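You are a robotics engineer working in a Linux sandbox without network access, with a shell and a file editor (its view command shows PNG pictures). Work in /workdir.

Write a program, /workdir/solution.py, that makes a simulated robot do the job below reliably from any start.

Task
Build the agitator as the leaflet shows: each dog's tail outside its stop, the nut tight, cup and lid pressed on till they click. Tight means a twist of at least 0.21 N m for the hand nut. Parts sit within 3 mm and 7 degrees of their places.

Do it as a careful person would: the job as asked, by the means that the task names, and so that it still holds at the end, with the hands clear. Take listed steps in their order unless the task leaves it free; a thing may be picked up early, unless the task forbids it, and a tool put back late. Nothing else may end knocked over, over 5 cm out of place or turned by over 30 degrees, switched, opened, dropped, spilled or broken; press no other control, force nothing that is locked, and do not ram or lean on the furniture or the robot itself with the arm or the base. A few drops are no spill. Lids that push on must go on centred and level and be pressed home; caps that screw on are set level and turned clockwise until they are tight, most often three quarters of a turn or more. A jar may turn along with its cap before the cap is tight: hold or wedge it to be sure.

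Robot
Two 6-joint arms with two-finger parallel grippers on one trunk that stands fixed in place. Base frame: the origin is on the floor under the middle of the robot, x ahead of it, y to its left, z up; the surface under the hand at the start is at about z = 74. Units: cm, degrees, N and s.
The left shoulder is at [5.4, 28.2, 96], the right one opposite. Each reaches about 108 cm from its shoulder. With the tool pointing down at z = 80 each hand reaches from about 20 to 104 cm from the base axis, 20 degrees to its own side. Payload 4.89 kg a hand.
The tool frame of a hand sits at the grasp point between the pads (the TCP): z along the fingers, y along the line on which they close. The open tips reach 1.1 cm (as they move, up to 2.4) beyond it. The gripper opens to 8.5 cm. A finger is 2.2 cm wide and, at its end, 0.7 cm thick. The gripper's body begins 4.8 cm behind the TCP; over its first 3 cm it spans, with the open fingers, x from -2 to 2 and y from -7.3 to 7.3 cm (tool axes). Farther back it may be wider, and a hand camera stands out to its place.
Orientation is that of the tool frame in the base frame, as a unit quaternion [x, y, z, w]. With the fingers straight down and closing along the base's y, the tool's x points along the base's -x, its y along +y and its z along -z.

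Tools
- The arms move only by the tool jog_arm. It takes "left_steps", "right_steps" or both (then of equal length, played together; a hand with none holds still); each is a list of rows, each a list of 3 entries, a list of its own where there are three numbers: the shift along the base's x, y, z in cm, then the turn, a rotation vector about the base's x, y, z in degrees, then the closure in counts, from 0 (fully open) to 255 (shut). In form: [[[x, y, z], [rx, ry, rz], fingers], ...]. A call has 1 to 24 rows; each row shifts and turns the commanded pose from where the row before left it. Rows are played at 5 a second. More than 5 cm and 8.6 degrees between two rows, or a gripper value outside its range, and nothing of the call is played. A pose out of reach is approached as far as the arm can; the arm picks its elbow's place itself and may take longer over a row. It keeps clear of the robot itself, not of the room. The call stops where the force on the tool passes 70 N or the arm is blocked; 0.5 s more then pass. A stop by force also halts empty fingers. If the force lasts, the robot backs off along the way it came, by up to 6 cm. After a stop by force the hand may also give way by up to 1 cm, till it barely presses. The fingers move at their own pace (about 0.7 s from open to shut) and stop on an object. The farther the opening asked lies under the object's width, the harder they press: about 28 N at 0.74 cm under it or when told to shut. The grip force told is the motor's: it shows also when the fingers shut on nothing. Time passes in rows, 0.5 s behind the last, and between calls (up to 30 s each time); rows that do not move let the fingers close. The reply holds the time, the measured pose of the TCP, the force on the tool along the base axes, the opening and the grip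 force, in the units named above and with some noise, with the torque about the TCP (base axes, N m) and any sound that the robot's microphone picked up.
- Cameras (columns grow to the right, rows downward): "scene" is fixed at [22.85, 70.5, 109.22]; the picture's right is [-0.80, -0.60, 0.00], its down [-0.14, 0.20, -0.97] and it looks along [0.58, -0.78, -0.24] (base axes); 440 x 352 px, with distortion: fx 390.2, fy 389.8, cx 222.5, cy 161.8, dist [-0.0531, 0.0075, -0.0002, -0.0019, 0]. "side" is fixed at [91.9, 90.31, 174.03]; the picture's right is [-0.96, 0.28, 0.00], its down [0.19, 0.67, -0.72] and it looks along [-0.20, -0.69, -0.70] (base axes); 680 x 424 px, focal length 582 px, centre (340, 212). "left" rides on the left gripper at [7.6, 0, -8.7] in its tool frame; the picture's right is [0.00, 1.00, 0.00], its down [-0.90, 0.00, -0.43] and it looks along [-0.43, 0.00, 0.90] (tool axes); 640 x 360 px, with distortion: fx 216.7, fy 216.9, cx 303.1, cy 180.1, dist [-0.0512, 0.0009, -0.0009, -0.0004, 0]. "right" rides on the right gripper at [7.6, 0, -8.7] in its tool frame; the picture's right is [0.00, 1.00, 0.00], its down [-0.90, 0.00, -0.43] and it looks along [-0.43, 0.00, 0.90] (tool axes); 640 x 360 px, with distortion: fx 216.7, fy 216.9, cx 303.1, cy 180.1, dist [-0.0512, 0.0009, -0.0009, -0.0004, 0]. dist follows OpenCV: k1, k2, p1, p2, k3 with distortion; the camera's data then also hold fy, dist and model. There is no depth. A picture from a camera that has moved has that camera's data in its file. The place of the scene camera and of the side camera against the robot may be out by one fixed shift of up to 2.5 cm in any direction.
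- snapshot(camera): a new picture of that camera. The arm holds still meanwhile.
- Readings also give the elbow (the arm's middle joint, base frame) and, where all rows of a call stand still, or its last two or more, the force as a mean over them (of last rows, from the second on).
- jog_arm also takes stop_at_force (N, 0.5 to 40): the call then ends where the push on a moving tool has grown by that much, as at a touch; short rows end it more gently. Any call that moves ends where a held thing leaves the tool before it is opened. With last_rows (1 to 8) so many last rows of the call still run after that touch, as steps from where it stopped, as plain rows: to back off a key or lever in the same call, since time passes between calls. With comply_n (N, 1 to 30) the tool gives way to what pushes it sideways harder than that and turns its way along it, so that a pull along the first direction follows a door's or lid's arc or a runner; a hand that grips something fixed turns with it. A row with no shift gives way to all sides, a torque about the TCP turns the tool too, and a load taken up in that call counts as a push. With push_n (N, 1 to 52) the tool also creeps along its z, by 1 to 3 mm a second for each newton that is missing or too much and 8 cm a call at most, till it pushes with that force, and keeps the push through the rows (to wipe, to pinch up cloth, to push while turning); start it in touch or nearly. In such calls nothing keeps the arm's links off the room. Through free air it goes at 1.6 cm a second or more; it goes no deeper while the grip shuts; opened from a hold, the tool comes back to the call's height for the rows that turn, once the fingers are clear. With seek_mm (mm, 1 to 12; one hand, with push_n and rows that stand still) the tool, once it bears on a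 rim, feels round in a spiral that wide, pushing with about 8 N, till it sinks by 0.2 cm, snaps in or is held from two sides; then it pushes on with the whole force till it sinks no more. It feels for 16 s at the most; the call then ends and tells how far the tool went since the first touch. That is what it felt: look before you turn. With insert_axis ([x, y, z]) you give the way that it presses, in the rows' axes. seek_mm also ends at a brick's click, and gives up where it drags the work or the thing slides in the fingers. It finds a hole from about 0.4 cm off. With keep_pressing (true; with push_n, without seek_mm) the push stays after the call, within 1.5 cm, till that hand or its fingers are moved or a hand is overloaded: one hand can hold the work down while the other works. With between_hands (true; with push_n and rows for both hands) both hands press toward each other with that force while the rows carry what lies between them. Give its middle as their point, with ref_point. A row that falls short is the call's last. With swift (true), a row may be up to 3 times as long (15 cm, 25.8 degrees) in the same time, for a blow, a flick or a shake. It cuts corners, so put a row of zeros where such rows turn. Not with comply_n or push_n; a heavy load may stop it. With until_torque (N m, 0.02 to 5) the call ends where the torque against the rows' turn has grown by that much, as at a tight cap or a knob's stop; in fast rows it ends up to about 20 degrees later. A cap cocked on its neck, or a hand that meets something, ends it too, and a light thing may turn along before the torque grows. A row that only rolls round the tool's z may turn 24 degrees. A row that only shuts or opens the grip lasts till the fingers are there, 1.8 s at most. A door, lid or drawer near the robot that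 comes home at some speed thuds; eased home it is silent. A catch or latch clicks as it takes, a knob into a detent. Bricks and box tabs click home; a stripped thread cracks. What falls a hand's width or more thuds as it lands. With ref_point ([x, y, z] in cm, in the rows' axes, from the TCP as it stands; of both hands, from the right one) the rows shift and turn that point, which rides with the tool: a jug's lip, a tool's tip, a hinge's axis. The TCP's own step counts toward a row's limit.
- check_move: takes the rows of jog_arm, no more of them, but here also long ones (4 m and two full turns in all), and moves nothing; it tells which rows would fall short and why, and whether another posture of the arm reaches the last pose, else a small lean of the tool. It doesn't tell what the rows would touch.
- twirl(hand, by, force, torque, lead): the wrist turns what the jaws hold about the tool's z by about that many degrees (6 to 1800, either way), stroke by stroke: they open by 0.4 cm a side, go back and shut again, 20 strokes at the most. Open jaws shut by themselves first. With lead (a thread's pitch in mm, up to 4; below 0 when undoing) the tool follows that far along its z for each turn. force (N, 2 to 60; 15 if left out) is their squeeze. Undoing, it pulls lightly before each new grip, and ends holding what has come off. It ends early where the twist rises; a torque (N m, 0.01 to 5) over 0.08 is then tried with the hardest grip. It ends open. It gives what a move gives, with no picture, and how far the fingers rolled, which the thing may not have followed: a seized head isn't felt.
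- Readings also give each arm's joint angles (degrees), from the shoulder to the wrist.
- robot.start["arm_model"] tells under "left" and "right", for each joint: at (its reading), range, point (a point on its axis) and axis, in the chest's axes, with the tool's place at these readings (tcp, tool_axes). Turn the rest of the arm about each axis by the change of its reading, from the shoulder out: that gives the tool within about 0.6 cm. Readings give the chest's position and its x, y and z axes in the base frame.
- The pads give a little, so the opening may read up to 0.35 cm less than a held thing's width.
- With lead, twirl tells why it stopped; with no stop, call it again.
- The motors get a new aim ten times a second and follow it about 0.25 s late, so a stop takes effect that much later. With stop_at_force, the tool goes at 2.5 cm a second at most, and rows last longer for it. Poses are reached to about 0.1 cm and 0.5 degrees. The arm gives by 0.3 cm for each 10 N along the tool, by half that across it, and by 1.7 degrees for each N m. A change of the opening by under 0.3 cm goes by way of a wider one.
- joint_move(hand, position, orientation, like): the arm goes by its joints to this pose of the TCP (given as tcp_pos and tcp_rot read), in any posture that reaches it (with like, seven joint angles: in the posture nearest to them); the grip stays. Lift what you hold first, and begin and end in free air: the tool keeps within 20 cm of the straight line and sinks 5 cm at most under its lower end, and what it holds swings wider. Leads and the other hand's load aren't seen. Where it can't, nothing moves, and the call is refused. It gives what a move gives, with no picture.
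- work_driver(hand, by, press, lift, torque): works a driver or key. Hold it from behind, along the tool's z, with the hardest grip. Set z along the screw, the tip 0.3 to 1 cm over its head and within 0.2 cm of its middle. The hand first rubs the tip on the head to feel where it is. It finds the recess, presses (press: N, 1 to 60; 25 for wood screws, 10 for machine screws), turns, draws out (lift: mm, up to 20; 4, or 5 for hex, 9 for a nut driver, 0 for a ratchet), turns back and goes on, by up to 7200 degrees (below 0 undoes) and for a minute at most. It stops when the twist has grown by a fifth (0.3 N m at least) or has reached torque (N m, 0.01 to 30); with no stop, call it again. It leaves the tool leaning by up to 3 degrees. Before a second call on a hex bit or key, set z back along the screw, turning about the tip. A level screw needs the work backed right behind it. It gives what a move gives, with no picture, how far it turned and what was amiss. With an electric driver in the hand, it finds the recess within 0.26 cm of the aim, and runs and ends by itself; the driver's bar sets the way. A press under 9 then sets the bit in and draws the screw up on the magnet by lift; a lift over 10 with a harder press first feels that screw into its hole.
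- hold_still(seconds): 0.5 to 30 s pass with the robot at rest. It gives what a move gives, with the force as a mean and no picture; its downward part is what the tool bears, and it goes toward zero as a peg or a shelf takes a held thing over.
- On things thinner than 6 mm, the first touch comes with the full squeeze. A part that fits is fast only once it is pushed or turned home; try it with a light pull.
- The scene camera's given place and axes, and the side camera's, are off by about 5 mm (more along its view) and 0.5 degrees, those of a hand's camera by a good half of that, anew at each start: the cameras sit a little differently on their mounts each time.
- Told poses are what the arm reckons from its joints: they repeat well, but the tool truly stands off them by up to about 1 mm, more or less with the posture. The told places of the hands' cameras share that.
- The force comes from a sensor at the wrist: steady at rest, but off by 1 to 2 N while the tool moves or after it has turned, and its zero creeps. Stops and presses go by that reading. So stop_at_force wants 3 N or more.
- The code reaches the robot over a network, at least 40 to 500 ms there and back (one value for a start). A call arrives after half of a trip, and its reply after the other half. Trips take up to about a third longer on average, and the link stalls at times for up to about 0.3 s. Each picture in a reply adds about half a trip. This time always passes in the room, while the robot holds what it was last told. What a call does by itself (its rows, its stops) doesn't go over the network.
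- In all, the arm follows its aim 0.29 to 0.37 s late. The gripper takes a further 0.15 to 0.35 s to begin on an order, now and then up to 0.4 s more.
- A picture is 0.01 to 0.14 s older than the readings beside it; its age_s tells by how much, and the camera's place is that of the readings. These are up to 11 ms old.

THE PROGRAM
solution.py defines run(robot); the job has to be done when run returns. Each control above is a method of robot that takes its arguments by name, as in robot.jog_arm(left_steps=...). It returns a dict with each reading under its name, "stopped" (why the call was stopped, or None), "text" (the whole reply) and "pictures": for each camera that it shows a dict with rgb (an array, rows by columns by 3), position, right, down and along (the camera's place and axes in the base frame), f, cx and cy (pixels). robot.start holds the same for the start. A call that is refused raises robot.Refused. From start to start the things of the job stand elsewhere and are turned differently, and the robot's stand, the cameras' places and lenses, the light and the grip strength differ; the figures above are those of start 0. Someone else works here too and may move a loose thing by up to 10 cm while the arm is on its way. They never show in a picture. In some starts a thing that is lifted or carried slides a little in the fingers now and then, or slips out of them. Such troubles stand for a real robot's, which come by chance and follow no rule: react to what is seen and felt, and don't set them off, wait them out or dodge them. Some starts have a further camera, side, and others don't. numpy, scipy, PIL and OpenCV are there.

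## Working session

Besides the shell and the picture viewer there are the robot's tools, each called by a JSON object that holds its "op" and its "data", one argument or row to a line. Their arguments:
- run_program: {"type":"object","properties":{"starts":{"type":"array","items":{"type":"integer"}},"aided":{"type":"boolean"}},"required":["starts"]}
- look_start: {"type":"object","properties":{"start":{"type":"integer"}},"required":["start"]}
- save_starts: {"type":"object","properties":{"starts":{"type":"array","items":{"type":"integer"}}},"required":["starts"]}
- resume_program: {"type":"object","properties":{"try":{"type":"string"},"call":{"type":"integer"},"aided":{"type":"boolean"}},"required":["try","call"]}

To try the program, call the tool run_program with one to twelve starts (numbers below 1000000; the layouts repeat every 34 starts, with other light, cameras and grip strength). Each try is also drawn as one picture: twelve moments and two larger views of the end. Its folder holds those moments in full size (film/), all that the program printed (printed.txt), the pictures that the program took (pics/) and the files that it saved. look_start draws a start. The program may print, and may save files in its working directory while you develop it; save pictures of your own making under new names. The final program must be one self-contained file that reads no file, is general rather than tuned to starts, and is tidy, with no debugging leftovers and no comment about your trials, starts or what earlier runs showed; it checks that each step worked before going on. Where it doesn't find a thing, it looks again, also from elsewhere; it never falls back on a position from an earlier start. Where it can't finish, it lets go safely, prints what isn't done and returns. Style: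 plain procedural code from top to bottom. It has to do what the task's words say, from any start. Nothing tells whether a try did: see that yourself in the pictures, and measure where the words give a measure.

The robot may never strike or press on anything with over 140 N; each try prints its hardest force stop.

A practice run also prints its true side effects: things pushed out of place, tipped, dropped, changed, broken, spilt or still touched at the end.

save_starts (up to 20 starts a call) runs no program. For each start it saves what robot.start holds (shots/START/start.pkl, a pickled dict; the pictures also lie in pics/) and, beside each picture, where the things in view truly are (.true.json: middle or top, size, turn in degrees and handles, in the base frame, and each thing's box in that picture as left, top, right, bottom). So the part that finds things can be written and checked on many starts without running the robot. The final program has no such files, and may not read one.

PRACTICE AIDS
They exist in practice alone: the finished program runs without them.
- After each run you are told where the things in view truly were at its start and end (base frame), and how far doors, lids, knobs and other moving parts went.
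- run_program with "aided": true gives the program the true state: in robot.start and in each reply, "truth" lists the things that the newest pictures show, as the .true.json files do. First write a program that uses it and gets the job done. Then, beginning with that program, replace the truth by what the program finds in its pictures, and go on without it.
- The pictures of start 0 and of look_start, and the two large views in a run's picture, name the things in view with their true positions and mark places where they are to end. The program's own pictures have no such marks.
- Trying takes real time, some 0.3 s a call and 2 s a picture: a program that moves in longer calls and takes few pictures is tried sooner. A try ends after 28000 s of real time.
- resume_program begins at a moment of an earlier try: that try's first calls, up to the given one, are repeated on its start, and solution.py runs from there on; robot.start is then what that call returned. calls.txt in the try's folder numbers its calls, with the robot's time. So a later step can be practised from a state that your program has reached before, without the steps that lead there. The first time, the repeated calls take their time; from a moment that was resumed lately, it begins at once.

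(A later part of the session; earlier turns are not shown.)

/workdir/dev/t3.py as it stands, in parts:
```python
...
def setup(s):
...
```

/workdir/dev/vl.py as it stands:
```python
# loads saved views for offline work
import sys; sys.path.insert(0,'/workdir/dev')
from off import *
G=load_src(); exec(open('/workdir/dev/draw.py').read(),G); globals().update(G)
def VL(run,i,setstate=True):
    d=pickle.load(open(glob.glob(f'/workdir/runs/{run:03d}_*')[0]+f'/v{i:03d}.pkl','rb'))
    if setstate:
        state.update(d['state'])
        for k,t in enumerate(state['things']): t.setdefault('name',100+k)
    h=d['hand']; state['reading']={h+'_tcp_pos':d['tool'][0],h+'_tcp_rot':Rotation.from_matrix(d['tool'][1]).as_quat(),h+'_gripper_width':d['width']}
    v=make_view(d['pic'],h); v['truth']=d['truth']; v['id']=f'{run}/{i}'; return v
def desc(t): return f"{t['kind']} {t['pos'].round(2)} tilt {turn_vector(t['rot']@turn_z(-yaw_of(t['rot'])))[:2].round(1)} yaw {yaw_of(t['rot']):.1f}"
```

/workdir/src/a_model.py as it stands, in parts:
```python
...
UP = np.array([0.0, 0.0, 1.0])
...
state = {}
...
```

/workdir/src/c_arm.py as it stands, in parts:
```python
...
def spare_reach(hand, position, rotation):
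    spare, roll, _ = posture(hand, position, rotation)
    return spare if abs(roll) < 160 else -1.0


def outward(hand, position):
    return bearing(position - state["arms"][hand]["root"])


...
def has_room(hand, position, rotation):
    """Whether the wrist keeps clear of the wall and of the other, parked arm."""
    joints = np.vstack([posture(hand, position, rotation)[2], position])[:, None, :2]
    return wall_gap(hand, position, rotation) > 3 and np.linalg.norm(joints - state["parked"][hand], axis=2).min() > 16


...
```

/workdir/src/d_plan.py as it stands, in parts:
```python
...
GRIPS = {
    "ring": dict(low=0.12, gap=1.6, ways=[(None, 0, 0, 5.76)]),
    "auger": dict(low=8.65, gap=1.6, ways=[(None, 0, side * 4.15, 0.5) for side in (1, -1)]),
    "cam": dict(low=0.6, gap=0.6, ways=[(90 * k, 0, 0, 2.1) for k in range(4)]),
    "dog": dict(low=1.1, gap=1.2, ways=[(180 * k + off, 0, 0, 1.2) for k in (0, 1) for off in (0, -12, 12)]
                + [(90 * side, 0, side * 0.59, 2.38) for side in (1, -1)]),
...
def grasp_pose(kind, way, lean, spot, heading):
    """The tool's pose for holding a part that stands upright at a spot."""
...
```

```bash
cd /workdir && for r in 012 013; do echo == $r; cat runs/${r}_start0/printed.txt | head -60 | cut -c1-250; done; grep -v fit runs/013_start0/log.txt | head -60 | cut -c1-260
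```

```text
== 012
216 {'cost': 6.30721420386174, 'hand': 'left', 'way': (None, 0, 0, 2.76), 'lean': 20, 'pick': np.float64(9.858061026728691), 'put': np.float64(-15.668916244673593), 'target': 0}
233 [('base', [82.8, -3.6, 86.8], -92.0, 0, [74.9, 98.7]), ('disc', [82.8, -3.6, 96.4], 119.0, 0, [95.3, 97.5]), ('nut', [82.9, -3.5, 99.8], 143.0, 1, [99.0, 100.6])]
234 stopped in row 9 (left hand): the force on the tool changed by as much as was asked; the commanded pose now lies on the row's line, as far along as the tool got 23.48
235 [('base', [82.8, -3.6, 86.8], -92.0, 0, [74.9, 98.7]), ('disc', [82.8, -3.6, 96.4], 119.0, 0, [95.3, 97.5]), ('nut', [82.8, -3.6, 99.0], 143.0, 0, [98.2, 99.8])]
237 [('base', [82.8, -3.6, 86.8], -92.0, 0, [74.9, 98.7]), ('nut', [82.8, -3.6, 99.0], 118.0, 0, [98.2, 99.8])]
237 [82.73, -3.48, 98.23] r_width: 2.96
right_gripper_force: 0.0
right_joint angles: [-17.9, 4.3, 0.0, 90.6, 95.1, 89.9, -14.6]
right_elbow: [9.3, -42.31, 138.38]
left joints allow a turn about the tool's z of: [150.0, -190.0]
chest position: [-0.01, -0.0, 96.0]
chest axes: [[1.0, 0.0, 0.0], [0.0, 1.0, 0.0], [0.0, 0.0, 1.0]]
239 [('base', [82.8, -3.6, 86.8], -92.0, 0, [74.9, 98.7]), ('nut', [82.8, -3.6, 99.0], 93.0, 0, [98.2, 99.8])]
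239 [82.77, -3.43, 98.25] r_width: 2.96
right_gripper_force: 0.2
right_joint angles: [-17.9, 4.3, 0.0, 90.6, 95.1, 89.9, -14.6]
right_elbow: [9.3, -42.31, 138.38]
left joints allow a turn about the tool's z of: [130.0, -220.0]
chest position: [-0.01, -0.0, 96.0]
chest axes: [[1.0, 0.0, 0.0], [0.0, 1.0, 0.0], [0.0, 0.0, 1.0]]
== 013
237 spare (np.float64(1.8732468413284948), 68.97770183194477)
247 0 None twist -0.01 -0.06 yaw -33.35 [82.72, -3.48, 99.76] [4.2, 3.5, 7.5]
250 [('base', [82.8, -3.6, 86.8], -92.0, 0, [74.9, 98.7]), ('nut', [82.8, -3.6, 99.0], 23.0, 0, [98.2, 99.8])]
252 1 None twist -0.03 -0.06 yaw -33.1 [83.03, -3.62, 99.36] [9.3, 4.9, 6.2]
256 2 None twist -0.02 -0.07 yaw -33.24 [82.59, -3.6, 99.3] [8.0, 4.8, 5.2]
259 [('base', [82.8, -3.7, 86.8], -94.0, 0, [74.9, 98.7]), ('nut', [82.8, -3.7, 98.9], 150.0, 0, [98.1, 99.7])]
261 3 None twist -0.01 -0.06 yaw -33.24 [82.73, -3.68, 99.4] [4.6, 3.7, 5.3]
265 4 None twist -0.01 -0.06 yaw -33.35 [82.74, -3.69, 99.3] [5.4, 2.4, 5.2]
268 [('base', [82.8, -3.7, 86.8], -94.0, 0, [74.9, 98.7]), ('nut', [82.8, -3.7, 98.8], -90.0, 0, [98.0, 99.6])]
270 5 None twist -0.03 -0.06 yaw -33.24 [82.78, -3.71, 99.41] [5.5, 1.9, 5.3]
274 6 None twist -0.01 -0.06 yaw -33.35 [82.89, -3.78, 99.32] [7.4, -1.7, 7.0]
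277 [('base', [82.8, -3.7, 86.8], -94.0, 0, [74.9, 98.7]), ('nut', [82.8, -3.7, 98.8], 30.0, 0, [98.0, 99.6])]
279 7 None twist -0.01 -0.06 yaw -33.46 [82.7, -3.7, 99.39] [5.3, -5.6, 5.3]
283 8 None twist -0.04 -0.07 yaw -33.46 [82.94, -3.66, 99.33] [7.1, -5.5, 6.1]
286 [('base', [82.7, -3.5, 86.8], -95.0, 0, [74.9, 98.7]), ('nut', [82.7, -3.5, 98.7], 150.0, 0, [97.9, 99.5])]
288 9 None twist -0.02 -0.06 yaw -33.35 [82.75, -3.61, 99.26] [8.4, -3.3, 5.3]
292 10 None twist -0.01 -0.06 yaw -33.24 [82.75, -3.62, 99.32] [7.5, -3.0, 6.4]
295 [('base', [82.6, -3.5, 86.8], -95.0, 0, [74.9, 98.7]), ('nut', [82.6, -3.5, 98.6], -90.0, 0, [97.8, 99.4])]
297 11 None twist -0.01 -0.06 yaw -33.24 [82.78, -3.6, 99.38] [9.4, -3.6, 7.0]
301 12 None twist 0.0 -0.06 yaw -33.46 [82.78, -3.6, 99.31] [7.2, -3.0, 6.9]
304 [('base', [82.6, -3.5, 86.8], -96.0, 0, [74.9, 98.7]), ('nut', [82.6, -3.5, 98.5], 30.0, 0, [97.7, 99.3])]
306 13 None twist 0.0 -0.06 yaw -33.24 [82.76, -3.58, 99.37] [5.4, -4.7, 4.8]
310 14 None twist -0.04 -0.06 yaw -33.24 [82.75, -3.58, 99.31] [8.1, -2.2, 6.5]
313 [('base', [82.6, -3.5, 86.8], -96.0, 0, [74.9, 98.7]), ('nut', [82.6, -3.5, 98.4], 150.0, 0, [97.6, 99.2])]
315 15 None twist -0.0 -0.06 yaw -33.35 [82.71, -3.53, 99.34] [8.3, -3.2, 5.2]
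319 16 None twist -0.01 -0.07 yaw -33.24 [82.75, -3.47, 99.29] [4.7, 2.1, 5.2]
322 [('base', [82.8, -3.5, 86.8], -96.0, 0, [74.9, 98.7]), ('nut', [82.8, -3.5, 98.3], -90.0, 0, [97.5, 99.1])]
324 17 None twist -0.02 -0.15 yaw -32.77 [82.84, -3.61, 99.43] [7.9, 3.7, 5.5]
328 18 stopped in row 4 (right hand): the torque grew by the amount asked; the commanded pose is now the measured one twist 0.0 0.14 yaw 67.16 [82.91, -3.68, 99.35] [0.8, 0.0, 0.7]
329 [('base', [82.9, -3.7, 86.8], -97.0, 0, [74.9, 98.7]), ('nut', [82.9, -3.7, 98.3], 137.0, 0, [97.5, 99.1])]
[236  396.3]    jog_arm l 2 [0.0, 0.0, 0.0] [0.0, 0.0, 0.0] 154  -> [82.46, -3.39, 101.16] F [0.3, -0.6, -0.3] T [0.08, 0.03, 0.03] w 3.4 0.1  
[237  397.6]    jog_arm l 2 [0.0, 0.0, 5.0] [0.0, 0.0, 0.0] 154  -> [82.39, -3.34, 106.09] F [-0.2, -0.3, -0.5] T [0.04, -0.06, 0.01] w 3.4 0.0  
[237  397.6] spare (np.float64(1.8732468413284948), 68.97770183194477)
[238  401.0]    jog_arm l 13 [-22.4, 44.68, 4.81] [2.2, 19.5, 14.9] 154  -> [60.0, 41.27, 110.98] F [-0.1, 1.0, 0.3] T [-0.15, 0.0, -0.03] w 3.4 0.2  
[239  404.7]    jog_arm r 13 [22.79, 41.75, -7.22] [-0.2, 0.1, 90.0] 130  -> [82.71, -3.49, 103.52] F [-0.8, -0.5, -0.1] T [0.06, -0.13, -0.02] w 4.16 0.0  
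[240  404.7] look 001 right noise 1.24 mount [7.69, 0.02, -8.66]
[241  406.2]    jog_arm r 1 [0.09, -0.14, -0.82] [0.0, 0.0, -0.0] 130  -> [82.77, -3.73, 102.7] F [0.0, 0.2, 0.2] T [-0.04, -0.01, -0.01] w 4.16 0.1  
[242  407.2]    jog_arm r 1 [0.02, 0.07, -0.0] [-0.1, 0.0, 0.0] 130  -> [82.78, -3.58, 102.69] F [-0.1, 0.0, -0.3] T [0.0, -0.02, -0.01] w 4.16 0.0  
[243  408.2]    jog_arm r 1 [0.01, -0.03, 0.01] [0.0, 0.0, 0.0] 130  -> [82.79, -3.58, 102.68] F [-0.2, 0.0, -0.1] T [0.0, -0.03, -0.01] w 4.16 0.0  
[244  409.2]    jog_arm r 1 [0.01, -0.03, 0.01] [-0.1, 0.0, 0.0] 130  -> [82.83, -3.68, 102.79] F [-0.3, 0.1, -0.5] T [-0.01, -0.04, -0.02] w 4.16 0.1  
[245  412.2]    jog_arm r 11 [0.0, 0.0, -3.0] [0.0, 0.0, 0.0] 130 {'stop_at_force': 5} -> [82.83, -3.68, 99.77] F [0.0, -0.1, 0.0] T [0.01, 0.0, 0.02] w 4.16 0.0  
[245  412.2] CHECKPOINT around
[246  413.9]    jog_arm r 2 [0.0, 0.0, 0.0] [0.0, 0.0, 0.0] 255  -> [82.83, -3.68, 99.8] F [1.3, 0.2, 1.1] T [0.02, 0.06, 0.01] w 2.76 27.7  
[247  417.7]    jog_arm r 15 [0.0, 0.0, 0.0] [0.0, 0.0, -120.0] 255 {'until_torque': 0.15, 'push_n': 6} -> [82.72, -3.48, 99.76] F [4.2, 3.5, 7.5] T [0.03, 0.86, 0.06] w 2.76 27.8  
[247  417.7] 0 None twist -0.01 -0.06 yaw -33.35 [82.72, -3.48, 99.76] [4.2, 3.5, 7.5]
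[248  419.7]    jog_arm r 2 [0.0, 0.0, 0.0] [0.0, 0.0, 0.0] 153  -> [82.72, -3.48, 99.77] F [5.8, -0.3, 0.0] T [0.11, 0.79, 0.03] w 3.44 0.1  
[249  423.6]    jog_arm r 15 [0.08, -0.15, -0.07] [0.1, -0.0, 120.0] 153  -> [82.97, -3.83, 99.38] F [0.0, -0.1, 0.1] T [0.02, -0.01, 0.01] w 3.44 0.1  
[250  423.6] look 002 right noise 1.21 mount [7.67, 0.02, -8.68]
[250  423.6] [('base', [82.8, -3.6, 86.8], -92.0, 0, [74.9, 98.7]), ('nut', [82.8, -3.6, 99.0], 23.0, 0, [98.2, 99.8])]
[251  425.6]    jog_arm r 2 [0.0, 0.0, 0.0] [0.0, 0.0, 0.0] 255  -> [82.88, -3.81, 99.4] F [-2.6, 0.6, 0.5] T [-0.01, 0.04, 0.03] w 2.72 27.3  
[252  429.7]    jog_arm r 15 [0.0, 0.0, 0.0] [0.0, 0.0, -120.0] 255 {'until_torque': 0.15, 'push_n': 6} -> [83.03, -3.62, 99.36] F [9.3, 4.9, 6.2] T [0.1, 0.75, 0.06] w 2.72 27.6  
[252  429.7] 1 None twist -0.03 -0.06 yaw -33.1 [83.03, -3.62, 99.36] [9.3, 4.9, 6.2]
[253  431.6]    jog_arm r 2 [0.0, 0.0, 0.0] [0.0, 0.0, 0.0] 153  -> [83.04, -3.61, 99.36] F [5.9, 0.1, 0.3] T [0.03, 0.82, 0.03] w 3.4 0.1  
[254  435.4]    jog_arm r 15 [-0.24, -0.02, 0.34] [-0.1, 0.0, 119.7] 153  -> [82.81, -3.88, 99.28] F [2.7, -1.7, 0.2] T [-0.02, -0.04, -0.02] w 3.44 1.3  
[255  437.2]    jog_arm r 2 [0.0, 0.0, 0.0] [0.0, 0.0, 0.0] 255  -> [82.73, -3.89, 99.32] F [2.6, -0.9, 0.4] T [0.04, -0.04, 0.02] w 2.68 27.6  
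[256  441.1]    jog_arm r 15 [0.0, 0.0, 0.0] [0.0, 0.0, -120.0] 255 {'until_torque': 0.15, 'push_n': 6} -> [82.59, -3.6, 99.3] F [8.0, 4.8, 5.2] T [0.0, 0.88, 0.07] w 2.68 27.9  
[256  441.1] 2 None twist -0.02 -0.07 yaw -33.24 [82.59, -3.6, 99.3] [8.0, 4.8, 5.2]
[257  443.1]    jog_arm r 2 [0.0, 0.0, 0.0] [0.0, 0.0, 0.0] 153  -> [82.6, -3.59, 99.3] F [5.5, -0.2, 0.1] T [0.1, 0.75, 0.03] w 3.44 0.1  
[258  446.9]    jog_arm r 15 [0.2, -0.04, 0.4] [0.1, -0.0, 120.0] 153  -> [82.79, -3.84, 99.44] F [-0.1, -0.1, -0.1] T [0.0, -0.04, 0.0] w 3.44 0.1  
[259  446.9] look 003 right noise 1.21 mount [7.68, 0.01, -8.65]
[259  446.9] [('base', [82.8, -3.7, 86.8], -94.0, 0, [74.9, 98.7]), ('nut', [82.8, -3.7, 98.9], 150.0, 0, [98.1, 99.7])]
[260  448.8]    jog_arm r 2 [0.0, 0.0, 0.0] [0.0, 0.0, 0.0] 255  -> [82.8, -3.83, 99.45] F [0.6, 0.3, 0.0] T [-0.01, -0.11, 0.01] w 2.72 28.1  
[261  452.6]    jog_arm r 15 [0.0, 0.0, 0.0] [0.0, 0.0, -120.0] 255 {'until_torque': 0.15, 'push_n': 6} -> [82.73, -3.68, 99.4] F [4.6, 3.7, 5.3] T [0.01, 0.86, 0.06] w 2.72 27.7  
[261  452.6] 3 None twist -0.01 -0.06 yaw -33.24 [82.73, -3.68, 99.4] [4.6, 3.7, 5.3]
[262  454.9]    jog_arm r 2 [0.0, 0.0, 0.0] [0.0, 0.0, 0.0] 153  -> [82.73, -3.68, 99.4] F [5.9, -0.2, 0.0] T [0.09, 0.82, 0.04] w 3.4 0.0  
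[263  458.8]    jog_arm r 15 [0.07, 0.05, 0.3] [0.1, 0.1, 120.0] 153  -> [82.83, -3.84, 99.35] F [0.0, 0.1, -0.1] T [-0.01, -0.01, 0.0] w 3.4 0.1  
[264  460.4]    jog_arm r 2 [0.0, 0.0, 0.0] [0.0, 0.0, 0.0] 255  -> [82.82, -3.84, 99.36] F [-0.8, 0.6, -0.1] T [-0.04, -0.01, 0.01] w 2.76 27.9  
[265  464.2]    jog_arm r 15 [0.0, 0.0, 0.0] [0.0, 0.0, -120.0] 255 {'until_torque': 0.15, 'push_n': 6} -> [82.74, -3.69, 99.3] F [5.4, 2.4, 5.2] T [-0.02, 0.94, 0.06] w 2.76 27.6  
[265  464.2] 4 None twist -0.01 -0.06 yaw -33.35 [82.74, -3.69, 99.3] [5.4, 2.4, 5.2]
[266  466.1]    jog_arm r 2 [0.0, 0.0, 0.0] [0.0, 0.0, 0.0] 153  -> [82.74, -3.69, 99.31] F [6.3, 0.0, -0.3] T [0.08, 0.88, 0.02] w 3.44 0.1  
[267  469.9]    jog_arm r 15 [0.06, 0.06, 0.39] [-0.1, -0.1, 120.1] 153  -> [82.83, -3.81, 99.41] F [-0.3, 0.0, 0.0] T [0.0, -0.07, 0.0] w 3.44 0.1  
[268  469.9] look 004 right noise 1.21 mount [7.68, 0.0, -8.68]
[268  469.9] [('base', [82.8, -3.7, 86.8], -94.0, 0, [74.9, 98.7]), ('nut', [82.8, -3.7, 98.8], -90.0, 0, [98.0, 99.6])]
[269  471.8]    jog_arm r 2 [0.0, 0.0, 0.0] [0.0, 0.0, 0.0] 255  -> [82.83, -3.82, 99.43] F [-0.5, -0.3, 0.0] T [0.03, -0.08, 0.03] w 2.68 27.8  
[270  475.7]    jog_arm r 15 [0.0, 0.0, 0.0] [0.0, 0.0, -120.0] 255 {'until_torque': 0.15, 'push_n': 6} -> [82.78, -3.71, 99.41] F [5.5, 1.9, 5.3] T [0.01, 0.89, 0.06] w 2.68 27.4  
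[270  475.7] 5 None twist -0.03 -0.06 yaw -33.24 [82.78, -3.71, 99.41] [5.5, 1.9, 5.3]
[271  477.7]    jog_arm r 2 [0.0, 0.0, 0.0] [0.0, 0.0, 0.0] 153  -> [82.78, -3.71, 99.41] F [5.8, 0.0, -0.2] T [0.07, 0.8, 0.03] w 3.44 0.0  
[272  481.5]    jog_arm r 15 [0.02, 0.08, 0.29] [0.1, -0.1, 120.0] 153  -> [82.83, -3.68, 99.37] F [-0.1, 0.1, 0.0] T [-0.01, -0.03, -0.01] w 3.44 0.0  
[273  483.2]    jog_arm r 2 [0.0, 0.0, 0.0] [0.0, 0.0, 0.0] 255  -> [82.84, -3.68, 99.39] F [0.4, 0.1, 0.0] T [-0.01, -0.08, 0.01] w 2.72 27.6  
[274  487.0]    jog_arm r 15 [0.0, 0.0, 0.0] [0.0, 0.0, -120.0] 255 {'until_torque': 0.15, 'push_n': 6} -> [82.89, -3.78, 99.32] F [7.4, -1.7, 7.0] T [0.01, 0.91, 0.06] w 2.72 27.5  
[274  487.0] 6 None twist -0.01 -0.06 yaw -33.35 [82.89, -3.78, 99.32] [7.4, -1.7, 7.0]
[275  489.0]    jog_arm r 2 [0.0, 0.0, 0.0] [0.0, 0.0, 0.0] 153  -> [82.89, -3.78, 99.31] F [6.1, 0.3, -0.5] T [0.03, 0.85, 0.03] w 3.4 0.0  
[276  492.9]    jog_arm r 15 [-0.09, 0.15, 0.39] [-0.3, 0.1, 119.9] 153  -> [82.69, -3.55, 99.39] F [-0.2, 0.0, 0.2] T [0.02, -0.03, 0.01] w 3.4 0.1  
[277  492.9] look 005 right noise 1.28 mount [7.68, 0.0, -8.66]
[277  492.9] [('base', [82.8, -3.7, 86.8], -94.0, 0, [74.9, 98.7]), ('nut', [82.8, -3.7, 98.8], 30.0, 0, [98.0, 99.6])]
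[278  494.7]    jog_arm r 2 [0.0, 0.0, 0.0] [0.0, 0.0, 0.0] 255  -> [82.7, -3.57, 99.43] F [0.3, -0.3, 0.3] T [-0.03, -0.03, 0.01] w 2.76 27.8  
[279  498.9]    jog_arm r 15 [0.0, 0.0, 0.0] [0.0, 0.0, -120.0] 255 {'until_torque': 0.15, 'push_n': 6} -> [82.7, -3.7, 99.39] F [5.3, -5.6, 5.3] T [0.07, 0.88, 0.06] w 2.76 27.5  
[279  498.9] 7 None twist -0.01 -0.06 yaw -33.46 [82.7, -3.7, 99.39] [5.3, -5.6, 5.3]
[280  501.0]    jog_arm r 2 [0.0, 0.0, 0.0] [0.0, 0.0, 0.0] 153  -> [82.7, -3.71, 99.38] F [6.0, 0.0, -0.1] T [0.07, 0.83, 0.03] w 3.44 0.0  
[281  504.8]    jog_arm r 15 [0.1, 0.08, 0.32] [0.1, -0.0, 120.1] 153  -> [82.84, -3.36, 99.31] F [-0.3, -0.2, -0.3] T [0.03, -0.06, 0.0] w 3.44 0.0  
```

```bash
cd /workdir && for d in runs/018_*; do echo $d $(stat -c %y $d/v001.pkl | cut -c12-19) $(stat -c %y $d/v012.pkl | cut -c12-19) $(stat -c %y $d/film.png | cut -c12-19) $(tail -1 $d/log.txt | cut -c1-14) $(grep -o ' w [0-9.]* [0-9.]*' $d/log.txt | awk '{if($3>m)m=$3}END{print m}'); done; grep -h heard runs/0{09,10,11,12}_start0/log.txt | cut -c1-250; cat runs/010_start0/printed.txt | cut -c1-220; cat dev/off.py; df -h /workdir | tail -1; du -sh runs
```

```text
runs/018_start1 00:45:29 00:46:40 00:00:00 [ 32 64.4] C 24.2
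runs/018_start14 00:44:40 00:45:50 00:00:00 [ 31 55.5] C 32.5
runs/018_start18 00:44:40 00:45:54 00:00:00 [ 32 62.8] C 19.6
runs/018_start19 00:44:40 00:46:08 00:00:00 [ 32 73.4] C 27.0
runs/018_start22 00:43:50 00:45:09 00:00:00 [ 31 59.3] C 22.3
runs/018_start24 00:45:30 00:46:33 00:00:00 [ 30 57.9] C 19.8
runs/018_start27 00:44:45 00:46:09 00:00:00 [ 31 67.0] C 27.3
runs/018_start32 00:00:00 [ 2 4.5] 0.2
runs/018_start5 00:43:56 00:45:11 00:00:00 [ 31 57.8] C 17.0
runs/018_start9 00:43:51 00:45:14 00:00:00 [ 31 60.9] C 18.6
46 auger {'cost': 8.5, 'hand': 'left', 'way': (None, 0, -4.15, 0.5), 'lean': 25, 'pick': 5.6, 'put': -15.7, 'target': 0}
64 inserted 18.51
67 seat 10.44
70 [('base', [82.8, -3.6, 86.8], -92.0, 0, [74.9, 98.7]), ('auger', [82.8, -3.6, 90.1], -110.0, 0, [85.3, 95.0])]
70 cam {'cost': 5.6, 'hand': 'right', 'way': (180, 0, 0, 2.1), 'lean': 15, 'pick': 346.0, 'put': 358.1, 'target': 0}
75 TROUBLE the cam is not where it was
77 cam {'cost': 5.8, 'hand': 'right', 'way': (180, 0, 0, 2.1), 'lean': 15, 'pick': 346.0, 'put': 358.1, 'target': 0}
92 inserted 19.65
93 seat 19.04
96 [('base', [82.8, -3.6, 86.8], -92.0, 0, [74.9, 98.7]), ('cam', [82.9, -3.6, 94.7], 179.0, 0, [93.9, 95.5])]
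96 dog {'cost': 39.9, 'hand': 'right', 'way': (90, 0, 0.59, 2.38), 'lean': 10, 'pick': 251.8, 'put': 336.7, 'target': 0}
114 inserted 20.21
115 seat 19.37
118 [('base', [82.8, -3.6, 86.8], -92.0, 0, [74.9, 98.7]), ('dog', [80.1, -4.1, 95.2], 179.0, 0, [94.3, 96.1]), ('dog', [72.5, -41.2, 75.8], -54.0, 0, [74.9, 76.7]), ('dog', [69.5, -34.5, 75.8], -10.0, 0, [74.9, 76.7]), 
118 dog {'cost': 28.3, 'hand': 'right', 'way': (-90, 0, -0.59, 2.38), 'lean': 20, 'pick': -31.8, 'put': 336.5, 'target': 2}
138 inserted 20.34
139 seat 19.35
142 [('base', [82.8, -3.6, 86.8], -92.0, 0, [74.9, 98.7]), ('dog', [80.1, -4.1, 95.2], -180.0, 0, [94.3, 96.1]), ('dog', [72.5, -41.2, 75.8], -54.0, 0, [74.9, 76.7]), ('dog', [85.5, -3.0, 95.2], -2.0, 0, [94.3, 96.1]), (
142 dog {'cost': 23.5, 'hand': 'right', 'way': (-90, 0, -0.59, 2.38), 'lean': 15, 'pick': -76.2, 'put': 425.7, 'target': 3}
159 inserted 20.19
160 seat 19.36
163 [('base', [82.8, -3.6, 86.8], -92.0, 0, [74.9, 98.7]), ('dog', [80.1, -4.2, 95.2], -178.0, 0, [94.3, 96.1]), ('dog', [82.2, -0.8, 95.2], 89.0, 0, [94.3, 96.1]), ('dog', [85.5, -3.0, 95.2], 0.0, 0, [94.3, 96.1]), ('do
163 dog {'cost': 21.9, 'hand': 'right', 'way': (90, 0, 0.59, 2.38), 'lean': 15, 'pick': -36.6, 'put': 68.6, 'target': 1}
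191 inserted 20.16
192 seat 19.2
195 [('base', [82.8, -3.6, 86.8], -92.0, 0, [74.9, 98.7]), ('dog', [80.1, -4.1, 95.2], 180.0, 0, [94.3, 96.1]), ('dog', [82.4, -0.9, 95.2], 88.0, 0, [94.3, 96.1]), ('dog', [85.6, -3.1, 95.2], -3.0, 0, [94.3, 96.1]), ('do
# offline helpers: loads the source pieces
import sys,pickle,glob,json,os,time
def load_src(*names):
    g={}
    for n in sorted(glob.glob('/workdir/src/*.py')):
        if names and os.path.basename(n)[0] not in names: continue
        exec(compile(open(n).read(),n,'exec'),g)
    return g
/dev/vda        252G  2.0G   80G   3% /
435M	runsstat: cannot statx 'runs/018_start32/v001.pkl': No such file or directory
stat: cannot statx 'runs/018_start32/v012.pkl': No such file or directory
```

```bash
cd /workdir && cat > dev/t10.py <<'E'
from t3 import *
for s in range(34):
    b=setup(s); spot=b['pos']+22.65*UP; out=[]
    for sw in (20,40,60):
        o=[]
        for h in state['hands']:
            for lean in range(0,41,2):
                poses=[grasp_pose('nut',GRIPS['nut']['ways'][0],lean,spot,outward(h,spot)+a) for a in (-sw,0,sw)]
                if all(spare_reach(h,p+2*UP,R)>1.0 and has_room(h,p,R) for p,R in poses): o.append((lean,h[0])); break
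        out.append(min(o,default=None))
    print(s,b['pos'].round(0),out)
E
cd dev && python t10.py
```

```text
0 [83. -4. 75.] [(2, 'r'), (2, 'r'), (2, 'r')]
1 [85.  0. 75.] [(8, 'l'), (10, 'l'), (14, 'l')]
2 [79. -6. 75.] [(0, 'r'), (0, 'r'), (0, 'r')]
3 [81. -0. 75.] [(0, 'r'), (0, 'r'), (0, 'r')]
4 [81.  0. 75.] [(0, 'l'), (0, 'l'), (0, 'l')]
5 [ 83. -15.  75.] [(0, 'r'), (0, 'r'), (0, 'r')]
6 [86. -6. 75.] [(6, 'r'), (6, 'r'), (10, 'r')]
7 [84. -2. 75.] [(4, 'r'), (6, 'r'), (8, 'r')]
8 [87. -7. 75.] [(6, 'r'), (6, 'r'), (10, 'r')]
9 [86. -4. 75.] [(8, 'r'), (8, 'r'), (12, 'r')]
10 [81. -5. 75.] [(0, 'r'), (0, 'r'), (0, 'r')]
11 [78. -1. 75.] [(0, 'l'), (0, 'l'), (0, 'l')]
12 [79.  6. 75.] [(0, 'l'), (0, 'l'), (0, 'l')]
13 [81.  2. 75.] [(0, 'l'), (0, 'l'), (0, 'l')]
14 [80. -2. 75.] [(0, 'l'), (0, 'l'), (0, 'l')]
15 [86. -4. 75.] [(6, 'r'), (8, 'r'), (10, 'r')]
16 [78. -1. 75.] [(0, 'l'), (0, 'l'), (0, 'l')]
17 [79. -8. 75.] [(0, 'r'), (0, 'r'), (0, 'r')]
18 [87.  3. 75.] [(10, 'l'), (12, 'l'), (18, 'l')]
19 [87.  5. 75.] [(8, 'l'), (8, 'l'), (14, 'l')]
20 [78.  1. 75.] [(0, 'l'), (0, 'l'), (0, 'l')]
21 [ 79. -10.  75.] [(0, 'r'), (0, 'r'), (0, 'r')]
22 [ 80. -11.  75.] [(0, 'r'), (0, 'r'), (0, 'r')]
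23 [85.  5. 75.] [(4, 'l'), (6, 'l'), (8, 'l')]
24 [88. -9. 75.] [(6, 'r'), (8, 'r'), (12, 'r')]
25 [83. -4. 75.] [(2, 'r'), (2, 'r'), (2, 'r')]
26 [81. -1. 75.] [(0, 'r'), (0, 'r'), (0, 'r')]
27 [ 79. -14.  75.] [(0, 'r'), (0, 'r'), (0, 'r')]
28 [79. 10. 75.] [(0, 'l'), (0, 'l'), (0, 'l')]
29 [80.  6. 75.] [(0, 'l'), (0, 'l'), (0, 'l')]
30 [81. -0. 75.] [(0, 'r'), (0, 'r'), (0, 'r')]
31 [81.  2. 75.] [(0, 'l'), (0, 'l'), (0, 'l')]
32 [52. 63. 75.] [(0, 'l'), (0, 'l'), (0, 'l')]
33 [85. -7. 75.] [(2, 'r'), (2, 'r'), (4, 'r')]
```

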